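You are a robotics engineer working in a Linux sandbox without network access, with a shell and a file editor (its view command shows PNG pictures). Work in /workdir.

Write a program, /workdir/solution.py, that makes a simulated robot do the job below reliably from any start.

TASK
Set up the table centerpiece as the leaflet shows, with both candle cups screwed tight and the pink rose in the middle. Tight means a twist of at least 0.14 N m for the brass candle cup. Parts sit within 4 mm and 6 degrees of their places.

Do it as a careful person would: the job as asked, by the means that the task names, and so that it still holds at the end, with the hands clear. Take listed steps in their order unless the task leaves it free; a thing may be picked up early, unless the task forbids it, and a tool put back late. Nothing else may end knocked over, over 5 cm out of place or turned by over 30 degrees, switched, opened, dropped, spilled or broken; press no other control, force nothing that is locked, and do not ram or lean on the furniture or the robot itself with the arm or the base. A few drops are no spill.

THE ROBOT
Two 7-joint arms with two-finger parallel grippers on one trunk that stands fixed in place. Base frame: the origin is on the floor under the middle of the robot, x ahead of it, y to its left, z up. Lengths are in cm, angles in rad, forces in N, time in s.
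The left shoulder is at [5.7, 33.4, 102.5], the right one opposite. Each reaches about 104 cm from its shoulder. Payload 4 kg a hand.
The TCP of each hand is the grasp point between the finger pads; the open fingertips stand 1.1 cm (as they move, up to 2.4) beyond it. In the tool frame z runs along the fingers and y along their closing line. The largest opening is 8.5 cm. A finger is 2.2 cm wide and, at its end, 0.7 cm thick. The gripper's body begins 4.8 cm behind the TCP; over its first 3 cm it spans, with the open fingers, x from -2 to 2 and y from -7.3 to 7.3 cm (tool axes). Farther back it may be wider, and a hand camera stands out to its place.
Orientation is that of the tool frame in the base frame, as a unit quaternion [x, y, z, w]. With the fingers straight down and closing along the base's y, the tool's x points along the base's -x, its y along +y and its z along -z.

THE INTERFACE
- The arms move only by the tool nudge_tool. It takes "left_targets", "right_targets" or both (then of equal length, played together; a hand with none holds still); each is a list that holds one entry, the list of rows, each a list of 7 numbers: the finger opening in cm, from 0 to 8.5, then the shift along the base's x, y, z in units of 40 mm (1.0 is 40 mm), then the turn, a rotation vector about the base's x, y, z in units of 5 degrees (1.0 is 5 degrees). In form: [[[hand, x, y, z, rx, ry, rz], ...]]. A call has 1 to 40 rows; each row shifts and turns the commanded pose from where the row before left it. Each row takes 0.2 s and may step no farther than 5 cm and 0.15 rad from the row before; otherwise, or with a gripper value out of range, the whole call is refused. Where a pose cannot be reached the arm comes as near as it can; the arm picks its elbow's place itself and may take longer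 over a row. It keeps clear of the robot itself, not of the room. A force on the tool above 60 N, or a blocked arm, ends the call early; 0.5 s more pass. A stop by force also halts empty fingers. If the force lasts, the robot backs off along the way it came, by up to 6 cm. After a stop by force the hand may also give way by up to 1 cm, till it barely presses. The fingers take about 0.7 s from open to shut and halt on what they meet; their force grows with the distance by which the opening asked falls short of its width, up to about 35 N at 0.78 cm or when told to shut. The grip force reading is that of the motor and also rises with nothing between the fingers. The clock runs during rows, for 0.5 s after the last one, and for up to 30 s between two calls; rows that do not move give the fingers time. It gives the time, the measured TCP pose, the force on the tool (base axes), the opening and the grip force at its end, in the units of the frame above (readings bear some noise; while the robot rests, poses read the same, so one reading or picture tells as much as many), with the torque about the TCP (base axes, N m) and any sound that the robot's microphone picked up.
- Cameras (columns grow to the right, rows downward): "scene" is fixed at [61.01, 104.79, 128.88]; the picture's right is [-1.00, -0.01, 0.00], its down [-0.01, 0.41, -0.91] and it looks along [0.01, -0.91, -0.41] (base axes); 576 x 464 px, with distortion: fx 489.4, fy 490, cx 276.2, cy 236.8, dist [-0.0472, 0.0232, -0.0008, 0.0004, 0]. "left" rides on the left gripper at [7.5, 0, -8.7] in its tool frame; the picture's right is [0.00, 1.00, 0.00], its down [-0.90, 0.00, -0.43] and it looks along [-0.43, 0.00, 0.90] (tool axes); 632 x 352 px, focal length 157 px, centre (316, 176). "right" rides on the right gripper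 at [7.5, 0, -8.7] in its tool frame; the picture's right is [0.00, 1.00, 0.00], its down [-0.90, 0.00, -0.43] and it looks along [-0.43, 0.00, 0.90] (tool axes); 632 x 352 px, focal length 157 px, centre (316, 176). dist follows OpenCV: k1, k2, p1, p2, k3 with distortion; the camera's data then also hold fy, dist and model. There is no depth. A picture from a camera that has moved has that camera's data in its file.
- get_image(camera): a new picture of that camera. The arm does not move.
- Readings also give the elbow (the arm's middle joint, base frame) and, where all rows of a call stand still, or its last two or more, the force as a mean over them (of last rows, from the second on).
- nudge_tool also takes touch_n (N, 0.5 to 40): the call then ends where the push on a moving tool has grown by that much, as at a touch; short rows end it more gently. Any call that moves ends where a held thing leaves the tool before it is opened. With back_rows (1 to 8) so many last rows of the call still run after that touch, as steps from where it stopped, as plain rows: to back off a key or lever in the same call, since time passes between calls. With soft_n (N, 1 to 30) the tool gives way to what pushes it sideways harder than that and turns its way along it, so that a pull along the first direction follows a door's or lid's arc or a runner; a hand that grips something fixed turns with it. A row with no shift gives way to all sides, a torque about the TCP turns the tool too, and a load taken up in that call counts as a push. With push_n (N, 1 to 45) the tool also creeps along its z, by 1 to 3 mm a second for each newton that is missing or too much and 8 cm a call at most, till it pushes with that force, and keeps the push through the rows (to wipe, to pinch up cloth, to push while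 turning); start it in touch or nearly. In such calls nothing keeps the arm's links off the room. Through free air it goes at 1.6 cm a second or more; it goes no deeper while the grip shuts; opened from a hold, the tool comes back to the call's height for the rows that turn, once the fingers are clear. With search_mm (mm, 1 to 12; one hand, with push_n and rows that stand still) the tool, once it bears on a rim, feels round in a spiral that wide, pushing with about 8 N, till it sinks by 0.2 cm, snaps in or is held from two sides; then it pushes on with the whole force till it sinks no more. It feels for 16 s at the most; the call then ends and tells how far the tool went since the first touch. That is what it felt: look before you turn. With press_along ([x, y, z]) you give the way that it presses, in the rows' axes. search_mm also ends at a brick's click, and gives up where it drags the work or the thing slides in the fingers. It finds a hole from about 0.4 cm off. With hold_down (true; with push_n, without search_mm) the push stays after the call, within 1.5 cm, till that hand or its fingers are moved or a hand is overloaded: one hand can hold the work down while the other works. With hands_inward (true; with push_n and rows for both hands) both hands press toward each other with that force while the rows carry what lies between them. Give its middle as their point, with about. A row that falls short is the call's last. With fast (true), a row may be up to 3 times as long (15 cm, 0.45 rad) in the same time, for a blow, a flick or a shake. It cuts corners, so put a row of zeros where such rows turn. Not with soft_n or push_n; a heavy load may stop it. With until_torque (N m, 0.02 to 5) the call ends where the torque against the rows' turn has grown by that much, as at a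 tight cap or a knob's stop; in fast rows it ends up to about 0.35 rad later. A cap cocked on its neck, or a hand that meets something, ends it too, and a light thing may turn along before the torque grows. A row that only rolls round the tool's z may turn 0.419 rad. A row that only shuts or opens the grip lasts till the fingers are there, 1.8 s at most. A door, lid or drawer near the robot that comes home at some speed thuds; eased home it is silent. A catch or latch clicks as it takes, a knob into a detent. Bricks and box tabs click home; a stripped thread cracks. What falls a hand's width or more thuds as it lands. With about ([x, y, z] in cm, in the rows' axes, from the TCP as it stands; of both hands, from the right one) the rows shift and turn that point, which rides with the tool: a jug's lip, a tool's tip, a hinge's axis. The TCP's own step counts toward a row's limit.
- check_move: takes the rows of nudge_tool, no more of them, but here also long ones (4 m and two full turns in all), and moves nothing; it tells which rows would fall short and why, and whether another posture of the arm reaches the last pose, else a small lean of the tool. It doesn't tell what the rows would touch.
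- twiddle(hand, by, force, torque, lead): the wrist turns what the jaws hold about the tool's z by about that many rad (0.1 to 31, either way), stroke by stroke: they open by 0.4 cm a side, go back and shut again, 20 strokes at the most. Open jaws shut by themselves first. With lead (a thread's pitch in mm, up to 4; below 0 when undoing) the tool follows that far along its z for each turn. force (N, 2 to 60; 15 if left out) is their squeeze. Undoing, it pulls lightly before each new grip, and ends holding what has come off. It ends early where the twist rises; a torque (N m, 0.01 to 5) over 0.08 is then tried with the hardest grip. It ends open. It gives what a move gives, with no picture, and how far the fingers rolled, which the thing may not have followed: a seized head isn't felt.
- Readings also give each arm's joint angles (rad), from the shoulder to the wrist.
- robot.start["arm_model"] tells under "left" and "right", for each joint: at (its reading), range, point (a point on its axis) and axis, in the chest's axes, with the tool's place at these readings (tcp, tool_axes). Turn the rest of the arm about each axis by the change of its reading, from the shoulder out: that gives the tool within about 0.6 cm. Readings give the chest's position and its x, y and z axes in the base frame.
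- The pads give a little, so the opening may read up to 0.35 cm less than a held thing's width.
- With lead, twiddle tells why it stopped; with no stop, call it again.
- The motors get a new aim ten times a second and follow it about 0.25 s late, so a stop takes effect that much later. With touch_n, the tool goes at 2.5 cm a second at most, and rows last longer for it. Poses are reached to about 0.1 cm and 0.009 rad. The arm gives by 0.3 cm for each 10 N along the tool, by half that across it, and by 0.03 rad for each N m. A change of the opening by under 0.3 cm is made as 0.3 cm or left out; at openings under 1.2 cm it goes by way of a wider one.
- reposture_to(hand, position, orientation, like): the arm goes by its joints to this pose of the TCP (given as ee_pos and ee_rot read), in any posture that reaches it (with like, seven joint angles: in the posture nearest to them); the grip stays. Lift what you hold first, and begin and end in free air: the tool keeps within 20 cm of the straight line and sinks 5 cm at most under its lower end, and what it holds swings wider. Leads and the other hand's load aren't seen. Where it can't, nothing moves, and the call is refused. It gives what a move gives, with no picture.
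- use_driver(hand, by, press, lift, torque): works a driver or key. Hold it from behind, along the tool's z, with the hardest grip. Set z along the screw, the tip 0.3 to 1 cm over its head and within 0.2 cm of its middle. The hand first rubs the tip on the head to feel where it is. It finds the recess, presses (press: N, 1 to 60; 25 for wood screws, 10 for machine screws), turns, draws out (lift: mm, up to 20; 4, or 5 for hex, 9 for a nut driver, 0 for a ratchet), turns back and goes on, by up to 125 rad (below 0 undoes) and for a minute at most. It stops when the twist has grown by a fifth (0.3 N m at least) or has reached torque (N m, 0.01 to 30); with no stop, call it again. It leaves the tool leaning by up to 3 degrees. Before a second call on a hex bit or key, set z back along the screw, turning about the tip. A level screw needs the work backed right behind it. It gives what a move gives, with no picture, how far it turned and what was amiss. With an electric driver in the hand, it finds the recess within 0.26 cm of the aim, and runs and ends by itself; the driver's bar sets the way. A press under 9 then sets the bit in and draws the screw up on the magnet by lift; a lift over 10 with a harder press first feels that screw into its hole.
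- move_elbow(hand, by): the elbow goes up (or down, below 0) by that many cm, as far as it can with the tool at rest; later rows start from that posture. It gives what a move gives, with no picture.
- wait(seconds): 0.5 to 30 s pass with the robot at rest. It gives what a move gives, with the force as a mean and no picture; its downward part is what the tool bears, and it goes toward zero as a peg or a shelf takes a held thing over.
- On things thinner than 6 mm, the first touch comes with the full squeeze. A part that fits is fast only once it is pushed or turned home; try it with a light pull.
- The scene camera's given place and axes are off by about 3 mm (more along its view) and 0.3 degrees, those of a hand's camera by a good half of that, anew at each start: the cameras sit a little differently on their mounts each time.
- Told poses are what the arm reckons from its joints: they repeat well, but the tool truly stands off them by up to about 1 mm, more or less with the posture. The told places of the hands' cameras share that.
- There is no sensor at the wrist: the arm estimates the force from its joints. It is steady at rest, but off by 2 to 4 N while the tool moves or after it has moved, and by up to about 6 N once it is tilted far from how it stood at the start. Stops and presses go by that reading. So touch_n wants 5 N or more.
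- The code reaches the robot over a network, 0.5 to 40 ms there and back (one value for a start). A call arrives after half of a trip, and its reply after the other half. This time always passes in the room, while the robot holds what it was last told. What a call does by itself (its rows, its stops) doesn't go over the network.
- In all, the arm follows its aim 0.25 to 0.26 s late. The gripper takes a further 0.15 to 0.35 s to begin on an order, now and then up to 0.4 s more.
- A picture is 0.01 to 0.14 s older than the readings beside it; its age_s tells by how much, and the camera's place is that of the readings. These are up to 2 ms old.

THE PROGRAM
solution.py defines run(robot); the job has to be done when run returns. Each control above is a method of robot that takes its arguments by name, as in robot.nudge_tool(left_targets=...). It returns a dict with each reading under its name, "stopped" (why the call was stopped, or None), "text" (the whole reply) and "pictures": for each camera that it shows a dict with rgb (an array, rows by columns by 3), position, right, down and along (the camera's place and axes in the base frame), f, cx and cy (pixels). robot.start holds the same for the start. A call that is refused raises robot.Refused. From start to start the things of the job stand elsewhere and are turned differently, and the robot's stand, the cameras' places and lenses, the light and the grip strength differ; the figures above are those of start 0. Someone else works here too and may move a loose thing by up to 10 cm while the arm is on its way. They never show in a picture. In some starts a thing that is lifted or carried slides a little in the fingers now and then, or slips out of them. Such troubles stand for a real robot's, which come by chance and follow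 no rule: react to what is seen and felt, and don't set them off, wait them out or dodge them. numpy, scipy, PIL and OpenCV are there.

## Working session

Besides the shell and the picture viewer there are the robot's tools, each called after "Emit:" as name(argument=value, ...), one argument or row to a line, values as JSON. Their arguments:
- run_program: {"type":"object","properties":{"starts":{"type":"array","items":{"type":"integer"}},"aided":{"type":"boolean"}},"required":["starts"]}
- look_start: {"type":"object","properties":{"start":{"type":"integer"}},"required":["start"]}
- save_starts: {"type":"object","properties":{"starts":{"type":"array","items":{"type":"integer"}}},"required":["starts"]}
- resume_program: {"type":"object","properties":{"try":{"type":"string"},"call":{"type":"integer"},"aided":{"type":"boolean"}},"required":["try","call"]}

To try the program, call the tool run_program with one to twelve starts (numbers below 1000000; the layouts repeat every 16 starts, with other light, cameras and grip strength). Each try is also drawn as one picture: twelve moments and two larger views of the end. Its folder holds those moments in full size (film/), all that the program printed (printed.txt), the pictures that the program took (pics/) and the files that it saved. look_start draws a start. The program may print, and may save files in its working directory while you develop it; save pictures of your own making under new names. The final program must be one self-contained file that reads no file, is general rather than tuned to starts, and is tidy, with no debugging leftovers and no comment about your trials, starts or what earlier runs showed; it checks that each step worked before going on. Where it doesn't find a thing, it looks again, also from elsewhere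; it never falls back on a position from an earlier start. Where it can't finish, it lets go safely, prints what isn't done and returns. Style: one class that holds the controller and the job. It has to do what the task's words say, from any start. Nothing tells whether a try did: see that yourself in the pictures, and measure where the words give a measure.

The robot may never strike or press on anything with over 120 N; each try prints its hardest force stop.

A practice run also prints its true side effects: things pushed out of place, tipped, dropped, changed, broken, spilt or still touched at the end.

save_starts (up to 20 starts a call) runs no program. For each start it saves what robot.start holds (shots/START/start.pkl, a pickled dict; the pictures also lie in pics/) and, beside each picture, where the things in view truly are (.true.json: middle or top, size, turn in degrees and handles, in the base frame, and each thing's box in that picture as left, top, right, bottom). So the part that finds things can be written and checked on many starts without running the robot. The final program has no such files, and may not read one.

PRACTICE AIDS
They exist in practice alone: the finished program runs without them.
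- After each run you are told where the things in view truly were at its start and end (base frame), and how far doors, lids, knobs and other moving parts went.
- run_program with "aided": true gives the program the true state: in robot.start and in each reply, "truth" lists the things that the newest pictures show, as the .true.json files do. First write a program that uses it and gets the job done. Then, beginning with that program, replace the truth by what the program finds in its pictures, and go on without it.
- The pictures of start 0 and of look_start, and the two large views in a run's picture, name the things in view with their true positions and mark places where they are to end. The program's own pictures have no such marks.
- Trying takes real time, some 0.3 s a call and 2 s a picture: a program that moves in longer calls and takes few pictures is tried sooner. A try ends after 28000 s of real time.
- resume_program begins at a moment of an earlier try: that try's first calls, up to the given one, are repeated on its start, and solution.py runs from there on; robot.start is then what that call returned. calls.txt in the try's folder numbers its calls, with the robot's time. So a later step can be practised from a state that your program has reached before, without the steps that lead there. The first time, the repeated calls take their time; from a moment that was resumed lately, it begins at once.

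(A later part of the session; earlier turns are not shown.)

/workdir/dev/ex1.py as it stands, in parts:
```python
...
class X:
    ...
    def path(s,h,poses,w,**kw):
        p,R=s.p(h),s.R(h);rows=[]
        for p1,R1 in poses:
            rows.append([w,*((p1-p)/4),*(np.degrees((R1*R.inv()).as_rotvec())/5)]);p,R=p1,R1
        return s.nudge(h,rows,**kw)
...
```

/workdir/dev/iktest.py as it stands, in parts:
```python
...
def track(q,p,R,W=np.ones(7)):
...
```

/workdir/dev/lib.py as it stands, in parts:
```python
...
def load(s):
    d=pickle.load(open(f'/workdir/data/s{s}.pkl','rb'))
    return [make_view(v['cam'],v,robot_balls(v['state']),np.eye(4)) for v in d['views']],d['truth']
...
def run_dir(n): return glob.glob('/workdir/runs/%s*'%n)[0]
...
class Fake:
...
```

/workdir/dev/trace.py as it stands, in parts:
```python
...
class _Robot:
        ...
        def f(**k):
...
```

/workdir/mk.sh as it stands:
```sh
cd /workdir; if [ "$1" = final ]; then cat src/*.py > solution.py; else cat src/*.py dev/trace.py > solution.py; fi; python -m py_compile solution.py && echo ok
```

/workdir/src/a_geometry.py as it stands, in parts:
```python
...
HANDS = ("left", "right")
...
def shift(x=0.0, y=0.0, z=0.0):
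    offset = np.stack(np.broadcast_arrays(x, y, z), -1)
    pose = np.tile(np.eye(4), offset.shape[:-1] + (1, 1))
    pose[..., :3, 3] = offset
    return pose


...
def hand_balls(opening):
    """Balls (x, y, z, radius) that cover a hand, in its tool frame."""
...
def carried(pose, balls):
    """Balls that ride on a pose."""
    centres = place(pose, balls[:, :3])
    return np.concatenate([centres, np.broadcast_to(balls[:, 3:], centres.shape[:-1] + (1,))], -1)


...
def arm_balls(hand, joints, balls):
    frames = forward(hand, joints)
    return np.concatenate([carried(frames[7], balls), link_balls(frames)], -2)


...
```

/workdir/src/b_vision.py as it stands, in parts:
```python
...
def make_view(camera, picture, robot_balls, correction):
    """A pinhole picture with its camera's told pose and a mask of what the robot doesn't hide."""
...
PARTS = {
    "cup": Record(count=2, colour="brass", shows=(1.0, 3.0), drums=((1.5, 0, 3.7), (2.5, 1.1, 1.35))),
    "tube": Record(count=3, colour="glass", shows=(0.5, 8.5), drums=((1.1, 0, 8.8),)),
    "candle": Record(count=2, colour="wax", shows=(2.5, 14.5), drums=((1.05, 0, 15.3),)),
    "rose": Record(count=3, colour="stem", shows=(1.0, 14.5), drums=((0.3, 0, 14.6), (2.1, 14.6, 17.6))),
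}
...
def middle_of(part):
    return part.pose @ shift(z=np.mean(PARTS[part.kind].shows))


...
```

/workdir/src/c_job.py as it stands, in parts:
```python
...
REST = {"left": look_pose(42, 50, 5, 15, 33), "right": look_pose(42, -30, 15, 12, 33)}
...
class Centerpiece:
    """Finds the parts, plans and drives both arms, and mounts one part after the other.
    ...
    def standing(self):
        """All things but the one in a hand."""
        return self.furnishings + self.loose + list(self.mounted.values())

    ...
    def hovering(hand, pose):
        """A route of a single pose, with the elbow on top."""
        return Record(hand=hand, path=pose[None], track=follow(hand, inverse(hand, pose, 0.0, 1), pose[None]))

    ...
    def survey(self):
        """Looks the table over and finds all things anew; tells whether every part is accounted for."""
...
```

```bash
cd /workdir && cat src/b_vision.py
```

```text
# ---------------------------------------------------------------- pictures

TABLE = 74.0


def pose_of(state, hand):
    pose = shift(*state[hand + "_ee_pos"])
    pose[:3, :3] = Rotation.from_quat(state[hand + "_ee_rot"]).as_matrix()
    return pose


def balance(rgb, usable):
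    """The picture scaled so that the pale grey of the table top reads (1, 1, 1)."""
    pixels = rgb[::3, ::3][usable[::3, ::3]] + 1
    pixels = pixels[pixels[:, 1] >= np.percentile(pixels[:, 1], 40)]
    chroma = np.log(pixels[:, ::2] / pixels[:, 1:2])
    middle = np.zeros(2)
    for radius in (0.25, 0.15, 0.08):
        spread = length(chroma - middle)
        grey = spread <= max(radius, np.percentile(spread, 3))
        middle = np.median(chroma[grey], 0)
    return rgb / np.median(pixels[grey], 0).astype(np.float32)


def make_view(camera, picture, robot_balls, correction):
    """A pinhole picture with its camera's told pose and a mask of what the robot doesn't hide."""
    lens = np.array([[picture["f"], 0, picture["cx"] - 0.5],
                     [0, picture.get("fy", picture["f"]), picture["cy"] - 0.5], [0, 0, 1]])
    rgb = np.asarray(picture["rgb"], np.float32)
    height, width = rgb.shape[:2]
    if picture.get("dist") is not None:
        maps = cv2.initUndistortRectifyMap(lens, np.asarray(picture["dist"], float), None, lens,
                                           (width, height), cv2.CV_32FC1)
        rgb = cv2.remap(rgb, *maps, cv2.INTER_CUBIC, borderMode=cv2.BORDER_REPLICATE).clip(0, 255)
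    told = shift(*picture["position"])
    told[:3, :3] = Rotation.from_matrix(np.stack([picture[k] for k in ("right", "down", "along")], 1)).as_matrix()
    told = told @ correction
    balls = robot_balls[length(robot_balls[:, :3] - told[:3, 3]) > robot_balls[:, 3] + 0.5]
    view = Record(camera=camera, told=told, pose=told, lens=lens, size=(width, height), balls=balls, maps={})
    free = ~behind_robot(view, told[:3, 3] + 90 * unit(pixel_rays(view)))
    view.free = cv2.resize(free.astype(np.uint8), view.size, interpolation=cv2.INTER_NEAREST) > 0
    view.colour = balance(rgb, view.free)
    return view


def pixel_rays(view):
    """The rays of unit depth through every fourth pixel, in base axes."""
    rows, columns = np.mgrid[1.5:view.size[1]:4, 1.5:view.size[0]:4]
    return np.stack([columns, rows, np.ones_like(rows)], -1) @ np.linalg.inv(view.lens).T @ view.pose[:3, :3].T


def behind_robot(view, points):
    rays, centres = points - view.pose[:3, 3], view.balls[:, :3] - view.pose[:3, 3]
    nearest = unit(rays) @ centres.T
    aside = length(centres) ** 2 - nearest ** 2
    return ((nearest > 0) & (nearest < length(rays)[..., None]) & (aside < (view.balls[:, 3] + 0.1) ** 2)).any(-1)


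def project(view, points):
    rays = local(view.pose, points) @ view.lens.T
    return rays[..., :2] / np.maximum(rays[..., 2:], 0.1)


def sample(image, pixels):
    pixels = pixels.astype(np.float32)
    return cv2.remap(image, pixels[..., 0], pixels[..., 1], cv2.INTER_LINEAR, borderMode=cv2.BORDER_REPLICATE)


# Each colour's hue and how far it may be off (degrees), and the least strength at which it counts in full.
COLOURS = {"brass": (-73, 13, 0.7), "glass": (-158, 26, 0.13), "wax": (6, 17, 0.7), "stem": (-115, 40, 0.22),
           "pink": (27, 22, 0.35), "wood": (-47, 30, 0.3)}


def ramp(value, low, high):
    return np.clip((value - low) / (high - low), 0, 1)


def likeness(colour, name):
    """How much balanced pixels look like a named colour, from 0 to 1."""
    if name == "dark":
        return -np.log(colour.max(-1) + 0.1)
    logs = np.log(colour + 0.04)
    red, blue = logs[..., 0] - logs[..., 1], logs[..., 2] - logs[..., 1]
    if name == "grey":
        return ramp(np.hypot(red, blue), 0.25, 0.1)
    hue, spread, strength = COLOURS[name]
    off = np.abs(wrap(np.arctan2(blue, red) - np.radians(hue))) / np.radians(spread)
    return ramp(off, 1, 0.6) * ramp(np.hypot(red, blue), strength / 2, strength)


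def evidence(view, name):
    """A map of where a picture shows a colour, or the fine grey pattern of white petals."""
    if name not in view.maps:
        smooth, square = cv2.GaussianBlur(view.colour, (0, 0), 0.6), np.ones((3, 3))
        if name == "petals":
            spread = cv2.morphologyEx(np.log(smooth[..., 1] + 0.1), cv2.MORPH_GRADIENT, square)
            found = np.maximum(ramp(spread, 0.06, 0.2), ramp(smooth[..., 1], 0.7, 0.5)) * ramp(smooth[..., 1], 0.2, 0.4)
            found = np.maximum(found * likeness(smooth, "grey"), likeness(smooth, "pink"))
        else:
            found = likeness(smooth, name)
        if name == "stem":
            # From afar a stem is a thin dark line that has lost most of its green.
            logs, disc = np.log(smooth + 0.04), cv2.getStructuringElement(cv2.MORPH_ELLIPSE, (7, 7))
            darker = cv2.morphologyEx(logs[..., 0], cv2.MORPH_BLACKHAT, disc)
            greener = cv2.morphologyEx(cv2.blur(logs[..., 0] - logs[..., 1], (2, 2)), cv2.MORPH_BLACKHAT, disc)
            found = np.maximum(found, ramp(darker, 0.12, 0.3) * (0.45 + 0.55 * ramp(greener, 0.012, 0.04)))
        view.maps[name] = found.astype(np.float32)
    return view.maps[name]


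# ---------------------------------------------------------------- searching the space over the table

CELL = 0.5
ROOM = np.array([[18.0, -42.0, TABLE - 3.75], [116.0, 68.0, TABLE + 20.0]])


def sight_depth(view, blocks):
    """How far each pixel sees before the robot or one of some blocks is in the way."""
    rays = pixel_rays(view)
    depth = np.full(rays.shape[:2], 500.0)
    for solid in blocks:
        ways, start = rays @ solid.pose[:3, :3] + 1e-9, local(solid.pose, view.pose[:3, 3])
        ends = np.stack([(-solid.half - start) / ways, (solid.half - start) / ways])
        enter, leave = ends.min(0).max(-1), ends.max(0).min(-1)
        depth = np.where((0 < enter) & (enter < leave), np.minimum(depth, enter), depth)
    return cv2.resize(depth, view.size, interpolation=cv2.INTER_NEAREST) * view.free


def vote(views, name, blocks=(), room=ROOM):
    """For each cell of the room, the share of the pictures that see it and show a colour there."""
    nx, ny, nz = ((room[1] - room[0]) / CELL).astype(int) + 1
    total, count = np.zeros((2, nz, ny, nx), np.float32)
    for view in views:
        found = cv2.dilate(evidence(view, name), np.ones((3, 3))) if name == "stem" else evidence(view, name)
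        image = np.dstack([found, sight_depth(view, blocks)]).astype(np.float32)
        matrix = view.lens @ (np.linalg.inv(view.pose) @ shift(*room[0]))[:3] * [CELL, CELL, CELL, 1]
        depths = np.add.outer(np.arange(ny) * matrix[2, 1], np.arange(nx) * matrix[2, 0]).astype(np.float32)
        for k in range(nz):
            plane = np.stack([matrix[:, 0], matrix[:, 1], matrix[:, 2] * k + matrix[:, 3]], 1)
            layer = cv2.warpPerspective(image, plane, (nx, ny), flags=cv2.INTER_NEAREST | cv2.WARP_INVERSE_MAP)
            depth = depths + np.float32(plane[2, 2])
            seen = (depth > 3) & (depth < layer[..., 1])
            total[k] += layer[..., 0] * seen
            count[k] += seen
    return Record(origin=room[0], share=(total / (count + 1.5)).T)


def share_at(votes, points):
    cells = np.moveaxis((points - votes.origin) / CELL, -1, 0)
    return ndimage.map_coordinates(votes.share, cells, order=1, mode="grid-constant")


def best_places(votes, inside, outside, count):
    """Poses on the table at which the inside points of a template have votes and the outside points none."""
    margin = 60
    share = np.pad(np.moveaxis(votes.share, Z, 0), ((0, 0), (margin, margin), (margin, margin)), "edge")
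    nx, ny = votes.share.shape[:2]
    yaws = np.radians(np.arange(-90, 270, 3))
    scores = np.zeros((len(yaws), nx, ny), np.float32)
    for score, yaw in zip(scores, yaws):
        for points, sign in ((inside, 1), (outside, -1)):
            cells = np.round((place(turn(Z, yaw), points) + [0, 0, TABLE - votes.origin[Z]]) / CELL).astype(int)
            for i, j, k in cells + [margin, margin, 0]:
                score += share[k, i:i + nx, j:j + ny] * (sign / len(points))
    found = []
    for _ in range(count):
        k, i, j = np.unravel_index(scores.argmax(), scores.shape)
        found.append((shift(*votes.origin[:2] + CELL * np.array([i, j]), TABLE) @ turn(Z, yaws[k]), scores[k, i, j]))
        scores[:, max(i - 30, 0):i + 30, max(j - 30, 0):j + 30] = -1
    return found


def fill(votes, solid, margin, share=0.0):
    reach = length(solid.half) + margin
    low = np.maximum((solid.pose[:3, 3] - reach - votes.origin) / CELL, 0).astype(int)
    high = np.maximum((solid.pose[:3, 3] + reach - votes.origin) / CELL + 2, 0).astype(int)
    part = votes.share[low[X]:high[X], low[Y]:high[Y], low[Z]:high[Z]]
    centres = votes.origin + CELL * (np.moveaxis(np.indices(part.shape), 0, -1) + low)
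    part[distance(solid, centres) < margin] = share


def best_rod(votes, size, girth, lying):
    """The middle, the direction and the mean share of the straight piece with the most votes."""
    cells = np.argwhere(votes.share > max(0.15, 0.4 * votes.share.max()))
    if not len(cells):
        return None, None, 0.0
    seeds = votes.origin + CELL * cells[np.argsort(-votes.share[tuple(cells.T)])[:3000]]
    seeds = seeds[::len(seeds) // 600 + 1]
    axes = [np.array([0.0, 0.0, 1.0])]
    if lying:
        axes += [aim(*np.radians([heading, lean]))[:3, Z] for heading in range(0, 180, 6) for lean in range(55, 126, 7)]
    axes = np.array(axes)

    def score(middles, directions):
        steps = np.linspace(-size / 2, size / 2, 11)[:, None]
        points = middles[:, None, None] + directions[None, :, None] * steps
        if girth:
            points = (points[..., ::5, None, :] + ring(girth, 0, 8)).reshape(points.shape[:2] + (-1, 3))
        return share_at(votes, points).mean(-1)

    scores = score(seeds, axes)
    scores[seeds[:, Z] > TABLE + 7, 1:] = 0
    seed, axis = np.unravel_index(scores.argmax(), scores.shape)
    near = np.array(list(itertools.product((-0.5, -0.25, 0, 0.25, 0.5), repeat=3)))
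    middles = (seeds[seed] + near + np.arange(-3, 3.1, 0.5)[:, None, None] * axes[axis]).reshape(-1, 3)
    directions = unit(axes[axis] + 0.12 * near[::3]) if axis else axes[:1]
    scores = score(middles, directions)
    middle, direction = np.unravel_index(scores.argmax(), scores.shape)
    return middles[middle], directions[direction], scores.max()


# ---------------------------------------------------------------- the things and their shapes


def ring(radius, height, count=20):
    angles = np.arange(count) * 2 * np.pi / count
    return np.stack([radius * np.cos(angles), radius * np.sin(angles), np.full(count, height)], -1)


def lathe(*profile):
    return np.concatenate([ring(radius, height) for radius, height in profile])


def grid(xs, ys, zs):
    return np.array(list(itertools.product(xs, ys, zs)), float)


BOARD = 3.6
BOARDS = {"base": (19.0, 4.25), "rack": (14.0, 3.5)}
HOLES, STUDS = (-7.0, 0.0, 7.0), (-15.5, 15.5)
LEAFLET_SHEET = shift(0, -9.6, 0) @ turn(X, np.radians(-27))

# Convex pieces whose outlines show in a picture, each with its colour.
OUTLINES = {
    "base": [("wood", grid((-19, 19), (-4.25, 4.25), (0, BOARD)))]
    + [("dark", ring(1.2, BOARD) + [x, 0, 0]) for x in HOLES],
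    "rack": [("wood", grid((-14, 14), (-3.5, 3.5), (0, BOARD)))],
    "cup": [("brass", lathe((1.1, 0), (1.1, 1.2))), ("brass", lathe((2.5, 1.2), (2.5, 1.4))),
            ("brass", lathe((1.5, 1.4), (1.5, 3.7))), ("dark", ring(1.17, 3.7))],
    "tube": [("glass", lathe((1.05, 0), (1.05, 8.8)))],
    "candle": [("wax", lathe((1.04, 0.05), (0.98, 6), (0.9, 10), (0.79, 13.6), (0.18, 15.05)))],
    "rose": [("stem", lathe((0.25, 0.08), (0.25, 14.4))),
             ("petals", lathe((0.6, 14.7), (1.5, 15.25), (1.93, 15.95), (1.98, 16.65), (1.2, 17.45)))],
}

# For each kind of part: how many there are, its colour, the stretch of its axis that shows that colour,
# and the drums (radius, from, to) that cover it.
PARTS = {
    "cup": Record(count=2, colour="brass", shows=(1.0, 3.0), drums=((1.5, 0, 3.7), (2.5, 1.1, 1.35))),
    "tube": Record(count=3, colour="glass", shows=(0.5, 8.5), drums=((1.1, 0, 8.8),)),
    "candle": Record(count=2, colour="wax", shows=(2.5, 14.5), drums=((1.05, 0, 15.3),)),
    "rose": Record(count=3, colour="stem", shows=(1.0, 14.5), drums=((0.3, 0, 14.6), (2.1, 14.6, 17.6))),
}
TUBE_LENGTH, ROSE_HEAD, HEAD_RADIUS = 8.8, 16.1, 1.97
# How each kind of part can rest on the table: how far it is tipped (degrees), and the height of its foot.
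RESTS = {"cup": ((0, 0), (48, 0.85), (114, 2.85)), "tube": ((0, 0), (90, 1.05)), "candle": ((0, 0), (90, 1.05)),
         "rose": ((83.5, 0.3),)}


def middle_of(part):
    return part.pose @ shift(z=np.mean(PARTS[part.kind].shows))


def turned_over(part):
    """The pose of a tube or candle that fills the same space, end for end."""
    return part.pose @ shift(z=PARTS[part.kind].drums[0][2]) @ turn(Y, np.pi)


def solids_of(thing):
    if thing.kind in PARTS:
        return [drum(thing.pose, *size) for size in PARTS[thing.kind].drums]
    if thing.kind == "leaflet":
        return [block(thing.pose @ LEAFLET_SHEET @ shift(0, 0.2, 15), (21.8, 1.0, 15.5)),
                block(thing.pose @ shift(0, 6, 10), (21.8, 4.5, 10)), block(thing.pose @ shift(z=1), (21.8, 9.6, 1))]
    return [block(thing.pose @ shift(z=BOARD / 2), (*BOARDS[thing.kind], BOARD / 2))]


def find_furnishings(views):
    """The base, the two racks and the leaflet, roughly, each with a score."""
    votes, found = vote(views, "wood"), []
    for kind, count in (("base", 1), ("rack", 2)):
        long, wide = BOARDS[kind]
        inside = grid(np.linspace(0.8 - long, long - 0.8, 8), (0.8 - wide, wide - 0.8), [BOARD - 0.3])
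        outside = np.concatenate([grid(np.linspace(-long, long, 6), (-wide - 1.2, wide + 1.2), [BOARD + 0.3]),
                                  grid((-long - 1.2, long + 1.2), (-2, 0, 2), [BOARD + 0.3])])
        for pose, score in best_places(votes, inside, outside, count):
            found.append(Record(kind=kind, pose=pose, score=score))
            fill(votes, solids_of(found[-1])[0], 0.5)
    # The drawings of the wooden base on the leaflet, each from one end to the other, across and up the sheet.
    drawings = [((-19, 19.9), (-11.3, 18.8)), ((-9.3, 19.1), (-1.3, 18)), ((0.6, 19.1), (8.5, 18)),
                ((-8.5, 5.7), (3.3, 4)), ((6.3, 8), (18.8, 8)), ((6.3, 5.8), (18.8, 5.8))]
    printed = np.concatenate([np.linspace((a[0], 0, a[1]), (b[0], 0, b[1]), 4) for a, b in drawings])
    blank = np.concatenate([printed[:12] - [0, 0, 2.8], printed[12:16] - [0, 0, 2.6], printed[16:20] + [0, 0, 2.5]])
    pose, score = best_places(votes, place(LEAFLET_SHEET, printed), place(LEAFLET_SHEET, blank), 1)[0]
    return found + [Record(kind="leaflet", pose=pose, score=score)]


def find_table(views, boards):
    """The table top as a block, from the corner that it turns toward the robot."""
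    votes = vote(views, "grey", boards, np.array([[10.0, -45.0, TABLE], [80.0, 45.0, TABLE]]))
    for board in boards:
        fill(votes, board, 0.5, 0.8)
    inside, outside = (grid(np.arange(2, 29, 2), side * np.array([0.4, 0.9, 1.5]), [0]) for side in (1, -1))
    corner, _ = best_places(votes, *(np.vstack([edge, edge[:, [Y, X, Z]]]) for edge in (inside, outside)), 1)[0]
    return block(corner @ shift(59.5, 59.5, -2.5), (60, 60, 2.5))


def wall_behind(leaflet, table):
    """The wall as a block; it runs along the table's edge and may begin right behind the leaflet's stand."""
    facing = max(table.pose @ turn(Z, np.arange(4) * np.pi / 2), key=lambda pose: pose[:3, X] @ leaflet.pose[:3, Y])
    facing[:3, 3] = leaflet.pose[:3, 3]
    return block(facing @ shift(x=12 + 50), (50, 200, 200))


def seen_share(views, name, points):
    """The mean evidence for a colour at some points, over the pictures that show them."""
    total, count = 0.0, 0
    for view in views:
        pixels = project(view, points)
        shown = in_picture(view, pixels) & ~behind_robot(view, points)
        total += sample(evidence(view, name), pixels[None])[0] @ shown
        count += shown.sum()
    return total / (count + 1)


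def in_picture(view, pixels, margin=2):
    return ((pixels > margin) & (pixels < np.array(view.size) - 1 - margin)).all(-1)


def head_points(pose):
    return place(pose, np.concatenate([ring(1.3, ROSE_HEAD + 0.5, 8), ring(0.9, ROSE_HEAD - 0.5, 6)]))


def hidden(view, points, solids):
    """Which points a picture does not show, as they lie outside it or behind the robot or a solid."""
    unseen = ~in_picture(view, project(view, points), 4) | behind_robot(view, points)
    sight = points[:, None] + unit(view.pose[:3, 3] - points)[:, None] * np.geomspace(0.5, 16, 12)[:, None]
    for solid in solids:
        unseen |= distance(solid, sight).min(-1) <= 0
    return unseen


def log_colours(view, points):
    return np.log(sample(cv2.GaussianBlur(view.colour, (0, 0), 0.6), project(view, points)[None])[0] + 0.04)


def end_contrast(views, pose, solids):
    """How much the foot of a lying tube differs from its middle; the thick bottom does, the mouth hardly."""
    points = place(pose, grid([0], [0], (0.3, 0.6, 0.9, 1.2, 2.4, 2.8, 3.2)))
    reds = [log_colours(view, points)[:, 0] for view in views if not hidden(view, points, solids).any()]
    return np.median([np.abs(red[:4] - red[4:].mean()).mean() for red in reds] or [0.025])


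def bottom_up(views, pose):
    """Whether a tube in the base shows its green bottom from above, where an open mouth shows the wood."""
    points = place(pose, ring(0.3, TUBE_LENGTH, 6))
    slants = [(np.degrees(np.arccos(unit(view.pose[:3, 3] - points[0])[Z])), view) for view in views]
    for slant, view in sorted(slants, key=lambda pair: pair[0]):
        if 12 < slant < 32 and not hidden(view, points, ()).any():
            red, green, _ = log_colours(view, points).mean(0)
            return green > red + 0.045
    return False


def find_parts(views, kind, count, solids):
    """The likeliest places of parts of one kind outside the given solids, roughly, each with a score."""
    part, found = PARTS[kind], []
    votes = vote(views, part.colour, [solid for solid in solids if len(solid.half) == 3])
    for solid in solids:
        fill(votes, solid, 0.3)
    for _ in range(count):
        middle, axis, score = best_rod(votes, np.ptp(part.shows), 1.5 * (kind == "cup"), kind != "cup")
        if middle is None:
            break
        poses = [along(middle - way * np.mean(part.shows), way) for way in (axis, -axis)]
        if kind == "rose":
            heads = [seen_share(views, "petals", head_points(pose)) + 0.1 * np.tanh(10 * pose[Z, Z]) for pose in poses]
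            poses = [poses[np.argmax(heads)]]
        found.append(Record(kind=kind, pose=poses[0], score=score))
        fill(votes, drum(poses[0], part.drums[0][0], -2.5, part.drums[-1][2] + 1), 2.1)
    return found


# ---------------------------------------------------------------- fitting outlines to edges


def contour(view, thing):
    """Points on a thing's outline in a picture, with their outward normals and their pieces' colours."""
    hulls = []
    for colour, corners in OUTLINES[thing.kind]:
        corners = place(thing.pose, corners)
        facing = colour != "dark" or unit(view.pose[:3, 3] - corners[0]) @ thing.pose[:3, Z] > 0.6
        if facing and local(view.pose, corners)[:, Z].min() > 1.5:
            corners = corners[cv2.convexHull(project(view, corners).astype(np.float32), returnPoints=False)[:, 0]]
            corners = np.concatenate([corners, corners[:1]])
            pixels = project(view, corners)
            sides = np.diff(pixels, axis=0)
            hulls.append((colour, corners, pixels, unit(sides[:, ::-1] * [1, -1])))
    for colour, corners, pixels, normals in hulls:
        run = np.concatenate([[0], np.cumsum(length(np.diff(corners, axis=0)))])
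        count = int(np.clip(length(np.diff(pixels, axis=0)).sum() / 2, 8, 120))
        spots = (np.arange(count) + 0.5) * run[-1] / count
        points = np.stack([np.interp(spots, run, column) for column in corners.T], -1)
        outer = np.ones(count, bool)
        for other_colour, _, other_pixels, other_normals in hulls:
            if other_colour == colour and other_pixels is not pixels:
                outer &= ((project(view, points)[:, None] - other_pixels[:-1]) * other_normals).sum(-1).max(-1) > 0.7
        yield colour, points[outer], normals[np.searchsorted(run, spots) - 1][outer]


def edges(view, thing, solids, reach):
    """For each visible outline point: the point, its normal, the pixels from it to the edge, and a weight."""
    found = [np.zeros((0, 7))]
    near = [solid for solid in solids if length(solid.pose[:3, 3] - thing.pose[:3, 3]) < length(solid.half) + 30]
    for colour, points, normals in contour(view, thing):
        shown = ~hidden(view, points, near)
        if not shown.any():
            continue
        points, normals = points[shown], normals[shown]
        steps = np.arange(-reach - 3, reach + 3.1, 0.5)
        line = project(view, points)[:, None] + normals[:, None] * steps[:, None]
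        colours, like = sample(view.colour, line), sample(evidence(view, colour), line)
        change = length(colours[:, 7:-5] - colours[:, 5:-7])
        gate = np.maximum(like[:, 2:-10], like[:, 4:-8]) - np.minimum(like[:, 9:-3], like[:, 12:])
        if colour == "stem":
            change *= colours[:, 7:-5, 0] > colours[:, 5:-7, 0]
        if colour == "glass":
            # Seen at a slant, glass shows no tint at its outline, so that any edge has to do.
            steep = np.abs(unit(view.pose[:3, 3] - points) @ thing.pose[:3, Z])
            gate = np.maximum(gate, 0.5 * ramp(steep, 0.5, 0.7)[:, None])
        steps = steps[6:-6]
        peak = (change * ramp(gate, 0.1, 0.6) / (1 + (steps / reach) ** 2)).argmax(-1)[:, None]
        top = np.take_along_axis(change, peak, 1)
        around = np.maximum(change - 0.5 * top, 0) * (np.abs(steps - steps[peak]) < 1.6) + 1e-9 * (steps == steps[peak])
        weights = ramp(np.take_along_axis(gate, peak, 1), 0.1, 0.5) * ramp(top, 0.02, 0.08)
        lit = (colours.max((1, 2)) > 0.42) | (weights[:, 0] > 0.2)
        found.append(np.column_stack([points, normals, around @ steps / around.sum(-1), weights])[lit])
    return np.concatenate(found)


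def nudged(pose, change):
    return pose @ shift(*change[:3]) @ spin(change[3:])


def refine(things, views, solids, slacks, reaches=(5, 3, 2, 2), mounts=None):
    """Moves things till their outlines lie on the pictures' edges, and notes how much of each outline does.

    A slack is (frame, six spreads): how far that thing may shift along and turn about that frame's axes.
    With mounts (camera: six spreads) the cameras' places are corrected too, and the corrections returned.
    """
    cameras = list(mounts or {})
    spreads = np.concatenate([spread for _, spread in slacks] + [mounts[camera] for camera in cameras])
    changes = np.zeros((len(things) + len(cameras), 6))
    for view in views:
        if view.camera in cameras:
            changes[len(things) + cameras.index(view.camera)] = np.concatenate(
                difference(np.eye(4), np.linalg.inv(view.told) @ view.pose))
    holds = [np.linalg.inv(frame) @ thing.pose for thing, (frame, _) in zip(things, slacks)]
    for reach in reaches:
        normal, pull = np.diag(1 / spreads ** 2), -changes.ravel() / spreads ** 2
        for i, thing in enumerate(things):
            others = [solid for owner, solid in solids if owner is not thing]
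            thing.matched = thing.shown = 0.0
            for view in views:
                found = edges(view, thing, others, reach)
                points, offsets = found[:, :3], found[:, 5]
                rays = local(view.pose, points)
                across = found[:, 3:5] * np.diag(view.lens)[:2] / rays[:, 2:]
                slope = np.column_stack([across, -(across * rays[:, :2]).sum(-1) / rays[:, Z]]) @ view.pose[:3, :3].T
                movers = [(i, nudged(slacks[i][0], changes[i]), 1)]
                if view.camera in cameras:
                    movers.append((len(things) + cameras.index(view.camera), view.pose, -1))
                rates = np.zeros((len(points), len(changes), 6))
                for k, frame, sign in movers:
                    rates[:, k] = sign * np.hstack([slope @ frame[:3, :3],
                                                    np.cross(points - frame[:3, 3], slope) @ frame[:3, :3]])
                rates = rates.reshape(len(points), changes.size)
                weights = 0.5 * found[:, 6] / (1 + (offsets / (0.4 * reach)) ** 2) ** 2
                normal += rates.T @ (weights[:, None] * rates)
                pull += rates.T @ (weights * offsets)
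                thing.matched += found[:, 6] @ (np.abs(offsets) < 1.2)
                thing.shown += len(points)
        changes += np.linalg.solve(normal, pull).reshape(-1, 6)
        for thing, (frame, _), hold, change in zip(things, slacks, holds, changes):
            thing.pose = nudged(frame, change) @ hold
            thing.support = thing.matched / max(thing.shown, 1)
        corrections = {camera: nudged(np.eye(4), change) for camera, change in zip(cameras, changes[len(things):])}
        for view in views:
            if view.camera in corrections:
                view.pose = view.told @ corrections[view.camera]
    return corrections


def refine_from(thing, starts, views, solids, slack):
    """Refines a thing from each of several poses, and keeps the result that lies on the most edges."""
    results = []
    for thing.pose in starts:
        refine([thing], views, solids, [slack], (6, 4, 3, 2))
        results.append((thing.matched, thing.support, thing.pose))
    thing.matched, thing.support, thing.pose = max(results, key=lambda result: result[0])
```

```bash
cd /workdir && cat dev/lib.py; ls runs/081_start346/pics | wc -l; ls runs/081_start346/film; cat runs/081_start343/pics/475_right.json; nproc; ls runs | tail -30
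```

```text
import pickle,time,glob,sys,os
import numpy as np
np.set_printoptions(precision=2,suppress=True,linewidth=170)
SRC=''.join(open(f).read() for f in sorted(glob.glob('/workdir/src/*.py')))
open('/tmp/sol_%d.py'%os.getpid(),'w').write(SRC)
exec(compile(SRC,'/tmp/sol_%d.py'%os.getpid(),'exec'))
def robot_balls(st): return np.concatenate([arm_balls(h,np.array(st[h+'_joint angles']),hand_balls(st[h+'_width'])) for h in HANDS])
def load(s):
    d=pickle.load(open(f'/workdir/data/s{s}.pkl','rb'))
    return [make_view(v['cam'],v,robot_balls(v['state']),np.eye(4)) for v in d['views']],d['truth']
def u8(c): return (np.clip(c*185,0,255)[...,::-1]).astype(np.uint8).copy()
def sheet(ims,cols,out='/workdir/v/a.png'):
    H=max(i.shape[0] for i in ims);W=max(i.shape[1] for i in ims)
    ims=[cv2.copyMakeBorder(i,0,H-i.shape[0],0,W-i.shape[1],0) for i in ims]
    while len(ims)%cols: ims.append(0*ims[0])
    cv2.imwrite(out,np.vstack([np.hstack(ims[i:i+cols]) for i in range(0,len(ims),cols)]))
def run_dir(n): return glob.glob('/workdir/runs/%s*'%n)[0]
def run_pics(n): return {p['n']:p for p in pickle.load(open(run_dir(n)+'/views.pkl','rb'))}
def run_snap(n,k=None):
    fs=sorted(glob.glob(run_dir(n)+'/snap*.pkl'))
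    if k is not None: fs=[f for f in fs if int(f[-8:-4])<=k]
    return pickle.load(open(fs[-1],'rb'))
def pview(p,corr=None): return make_view(p['cam'],p,robot_balls(p['state']),np.eye(4) if corr is None else corr[p['cam']])
def overlay(v,things,centre,half=12,size=400,solids=(),reach=3):
    c=project(v,np.array([centre]))[0];d=local(v.pose,np.array([centre]))[0,2];r=half*v.lens[0,0]/d;k=size/(2*r)
    M=np.array([[k,0,size/2-k*c[0]],[0,k,size/2-k*c[1]]]);im=cv2.warpAffine(u8(v.colour),M,(size,size),flags=cv2.INTER_CUBIC)
    P=lambda q:tuple(np.round((M@np.r_[q,1])*8).astype(int))
    for t in things:
        for col,pts,n in contour(v,t):
            for q in project(v,pts): cv2.circle(im,P(q),4,(255,128,0),-1,cv2.LINE_AA,3)
        e=edges(v,t,list(solids),reach)
        for row,q in zip(e,project(v,e[:,:3])):
            cv2.circle(im,P(q),8,(0,255,0),-1,cv2.LINE_AA,3)
            if row[6]>.2: cv2.circle(im,P(q+row[3:5]*row[5]),8,(0,0,255),-1,cv2.LINE_AA,3)
    return im
class Fake:
    Refused=KeyError
    def __init__(s,st): s.start=st
def revive(r,k):
    S=run_snap(r,k);c=Centerpiece(Fake(S['state']))
    c.furnishings,c.loose,c.mounted,c.held,c.corrections,c.opening=[S[x] for x in('F','loose','mounted','held','corr','opening')];c.table=S.get('table',c.table)
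    c.surveys=1;c.calibrated=True;c.n=S['n'];return c
814
00_0s.png
01_478s.png
02_690s.png
03_784s.png
04_965s.png
05_1032s.png
06_1078s.png
07_1206s.png
08_1355s.png
09_1613s.png
10_1812s.png
11_1945s.png
{"position": [50.05, 22.84, 105.5], "right": [0.5976, -0.8018, -0.0001], "down": [-0.5694, -0.4242, -0.7041], "along": [0.5645, 0.4208, -0.7101], "f": 157.2, "cx": 316.0, "cy": 176.0, "age_s": 0.034}2
074_start331
074_start332
074_start333
074_start334
074_start335
074_start336
074_start337
074_start338
074_start339
074_start340
074_start341
075_start323
075_start333
076_start333
077_start333
078_start333
079_start333
080_start333
081_start342
081_start343
081_start344
081_start345
081_start346
081_start347
081_start348
081_start349
081_start350
081_start351
081_start352
081_start353
```

```bash
cd /workdir && cat > solution.py <<'EOF'
import pickle
def run(robot):
    s={a:b for a,b in robot.start.items() if a not in('pictures','truth')}
    print(robot.wait(seconds=0.5)['text'])
    pickle.dump(s,open('state.pkl','wb'))
EOF
echo done
```

```text
done
```

Emit:
resume_program(
  try="081_start343",
  call=445,
)

```text
start 343: the program ran to its end; ended at 803 s after 1 calls; force stops 0; side effects: none; picture: runs/082_start343/film.png
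truly, at the start (base frame, cm): centerpiece base middle [56.5, 23.8, 76.2], turned -119.0 degrees; glass tube vase middle [74.5, 19.1, 78.4], turned 128.0 degrees; white silk rose middle [28.7, 11.9, 83.4], turned -127.0 degrees; glass tube vase middle [77.9, 23.2, 78.4], turned 95.0 degrees; pink silk rose middle [65.3, 9.6, 75.2], turned -63.0 degrees; glass tube vase middle [91.6, 27.4, 78.4], turned 14.0 degrees; white silk rose middle [54.9, -9.3, 75.2], turned 23.0 degrees; red taper candle middle [84.9, 34.1, 82.7], turned -162.0 degrees; red taper candle middle [45.5, -0.8, 82.7], turned -127.0 degrees; brass candle cup middle [46.8, 33.7, 75.8], turned -51.0 degrees; brass candle cup middle [36.0, 25.8, 75.8], turned 49.0 degrees; rose holder middle [37.1, 5.6, 75.8], turned -127.0 degrees
truly, at the end (base frame, cm): centerpiece base middle [56.4, 23.9, 76.2], turned -119.0 degrees; glass tube vase middle [53.0, 17.7, 79.6], turned 118.0 degrees; white silk rose middle [59.5, 29.5, 84.6], turned 139.0 degrees; glass tube vase middle [59.9, 29.9, 79.6], turned 72.0 degrees; pink silk rose middle [65.3, 9.6, 75.2], turned -63.0 degrees; glass tube vase middle [56.4, 23.9, 79.6], turned -45.0 degrees; white silk rose middle [54.9, -9.3, 75.2], turned 23.0 degrees; red taper candle middle [48.8, 10.4, 86.6], turned 104.0 degrees; red taper candle middle [64.0, 37.4, 86.6], turned -67.0 degrees; brass candle cup middle [48.8, 10.4, 79.5], turned -8.0 degrees; brass candle cup middle [64.0, 37.4, 79.5], turned 88.0 degrees; rose holder middle [37.1, 5.6, 75.8], turned -127.0 degrees; centerpiece leaflet middle [80.5, 2.9, 87.3], turned -135.0 degrees; vase holder middle [81.6, 44.1, 75.8], turned -162.0 degrees
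time: 803.1
left_ee_pos: [41.96, 50.04, 107.06]
left_ee_rot: [0.99, 0.042, 0.131, -0.006]
left_ft_force: [2.6, -1.0, -0.1]
left_mean force: [2.62, -1.05, 0.04]
left_ft_torque: [0.24, 0.47, 0.09]
left_width: 3.8
left_grasp_force: 0.1
left_joint angles: [-1.388, 0.106, -0.932, 1.749, -0.016, 1.084, 0.389]
left_elbow: [5.91, 36.98, 144.4]
right_ee_pos: [54.61, 26.21, 95.49]
right_ee_rot: [0.776, 0.257, 0.547, -0.181]
right_ft_force: [1.9, 0.2, 1.8]
right_mean force: [1.9, 0.21, 1.7]
right_ft_torque: [-0.38, 0.29, 0.13]
right_width: 3.0
right_grasp_force: 0.1
right_joint angles: [1.724, 1.285, 1.372, 1.738, -2.616, 0.579, 1.478]
right_elbow: [0.92, 7.19, 113.81]
chest position: [-0.01, -0.01, 102.48]
chest axes: [[1.0, 0.0, 0.0], [0.0, 1.0, 0.0], [0.0, 0.0, 1.0]]
```

```bash
cd /workdir && sh mk.sh final && cat > dev/recon.py <<'EOF'
# state from the pictures of a run without tracer
from lib import *
import json,re
CAM=np.eye(4);CAM[:3,:3]=Rotation.from_matrix(np.array([[0,1,0],[-.9,0,-.43],[-.43,0,.9]]).T).as_matrix();CAM[:3,3]=[7.5,0,-8.7]
def fview(f,c,w):
    p=json.load(open(f[:-3]+'json'));p['rgb']=cv2.imread(f)[...,::-1];cam=f.split('_')[-1][:-4]
    T=shift(*p['position']);T[:3,:3]=np.stack([p[k] for k in('right','down','along')],1)
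    b=carried(T@np.linalg.inv(CAM),hand_balls(w)) if cam!='scene' else np.concatenate([arm_balls(h,c.hovering(h,REST[h]).track[0],hand_balls(4)) for h in HANDS])
    return make_view(cam,p,b,c.corrections[cam])
def tours(run):
    d=run_dir(run);fs=sorted(glob.glob(d+'/pics/*.png'),key=lambda f:int(os.path.basename(f).split('_')[0]))
    s=''.join(os.path.basename(f).split('_')[1][0] for f in fs)
    return [fs[m.start():m.end()] for m in re.finditer('r{3,5}l{6,8}s',s)]
def fresh():
    st=pickle.load(open(run_dir('082_start343')+'/state.pkl','rb'))
    return Centerpiece(Fake(st))
def show(c):
    for t in c.standing(): print('  ',t.kind,(middle_of(t) if t.kind in PARTS else t.pose)[:3,3],t.pose[:3,2] if t.kind in PARTS else t.pose[:3,0],getattr(t,'pink',''),'%.2f'%getattr(t,'support',0))
def dump(c,f): pickle.dump(dict(F=c.furnishings,loose=c.loose,mounted=c.mounted,held=c.held,corr=c.corrections,table=c.table,n=0,opening=c.opening,state=c.state),open(f,'wb'))
if __name__=='__main__':
    run=sys.argv[1];T=tours(run);print([os.path.basename(t[0]) for t in T])
    c=fresh();c.tour=lambda:[fview(f,c,8.5) for f in T[0]]
    print(c.survey());show(c);os.makedirs('/workdir/runs/r%s'%run,exist_ok=True);dump(c,'/workdir/runs/r%s/snap0000.pkl'%run)
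EOF
cd dev && (python recon.py 081_start343 > /tmp/a.txt 2>&1 & python recon.py 081_start346 > /tmp/b.txt 2>&1; wait); cat /tmp/a.txt /tmp/b.txt
```

```text
ok
['012_right.png', '077_right.png']
True
   base [56.34 23.82 73.97] [ 0.49  0.87 -0.  ]  0.89
   rack [81.46 44.1  74.01] [ 0.31 -0.95  0.  ]  0.97
   rack [37.02  5.64 74.  ] [ 0.8 -0.6 -0. ]  0.86
   leaflet [80.5  2.5 74. ] [-0.74 -0.67  0.  ]  0.00
   cup [35.8  25.82 76.02] [-0.  0.  1.] False 0.89
   cup [46.68 33.81 76.01] [0. 0. 1.] False 0.92
   tube [77.79 23.28 78.51] [ 0. -0.  1.] False 0.74
   tube [91.46 27.46 78.49] [-0.  0.  1.] False 0.76
   tube [74.37 19.16 78.5 ] [-0. -0.  1.] False 0.74
   candle [84.75 34.14 83.69] [-0. -0.  1.] False 0.97
   candle [45.4  -0.74 83.69] [ 0. -0.  1.] False 0.95
   rose [54.45 -8.34 75.07] [ 0.36 -0.93  0.11] False 0.90
   rose [66.01 10.15 75.06] [-0.87 -0.47  0.11] True 0.92
   rose [28.58 11.97 82.42] [-0.02  0.01  1.  ] False 0.67
['012_right.png', '387_right.png', '601_right.png', '739_right.png', '836_right.png', '879_right.png', '921_right.png', '963_right.png', '1005_right.png', '1047_right.png', '1089_right.png', '1131_right.png', '1173_right.png', '1215_right.png', '1262_right.png']
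True
   base [64.46 12.03 73.98] [ 0.71  0.71 -0.  ]  0.93
   rack [83.21 32.19 74.  ] [ 0.71 -0.71  0.  ]  0.98
   rack [44.3  -6.69 74.  ] [ 0.71 -0.71 -0.  ]  0.88
   leaflet [84.  -7.5 74. ] [-0.71 -0.71  0.  ]  0.00
   cup [64.51 39.57 76.01] [-0.  0.  1.] False 0.87
   cup [40.17 12.96 76.02] [-0.  0.  1.] False 0.81
   tube [83.85 12.47 78.51] [-0.  0.  1.] False 0.84
   tube [74.43 49.5  78.52] [-0.  0.  1.] False 0.88
   tube [96.99 31.   78.48] [-0. -0.  1.] False 0.84
   candle [ 51.73 -14.15  83.7 ] [-0. -0.  1.] False 0.97
   candle [90.63 24.78 83.69] [-0.  0.  1.] False 0.98
   rose [61.23 -7.63 75.13] [-0.19 -0.98  0.1 ] True 0.88
   rose [47.69 -1.22 83.84] [ 0. -0. -1.] False 0.82
   rose [28.89  0.08 74.73] [0.64 0.75 0.15] False 0.71
```

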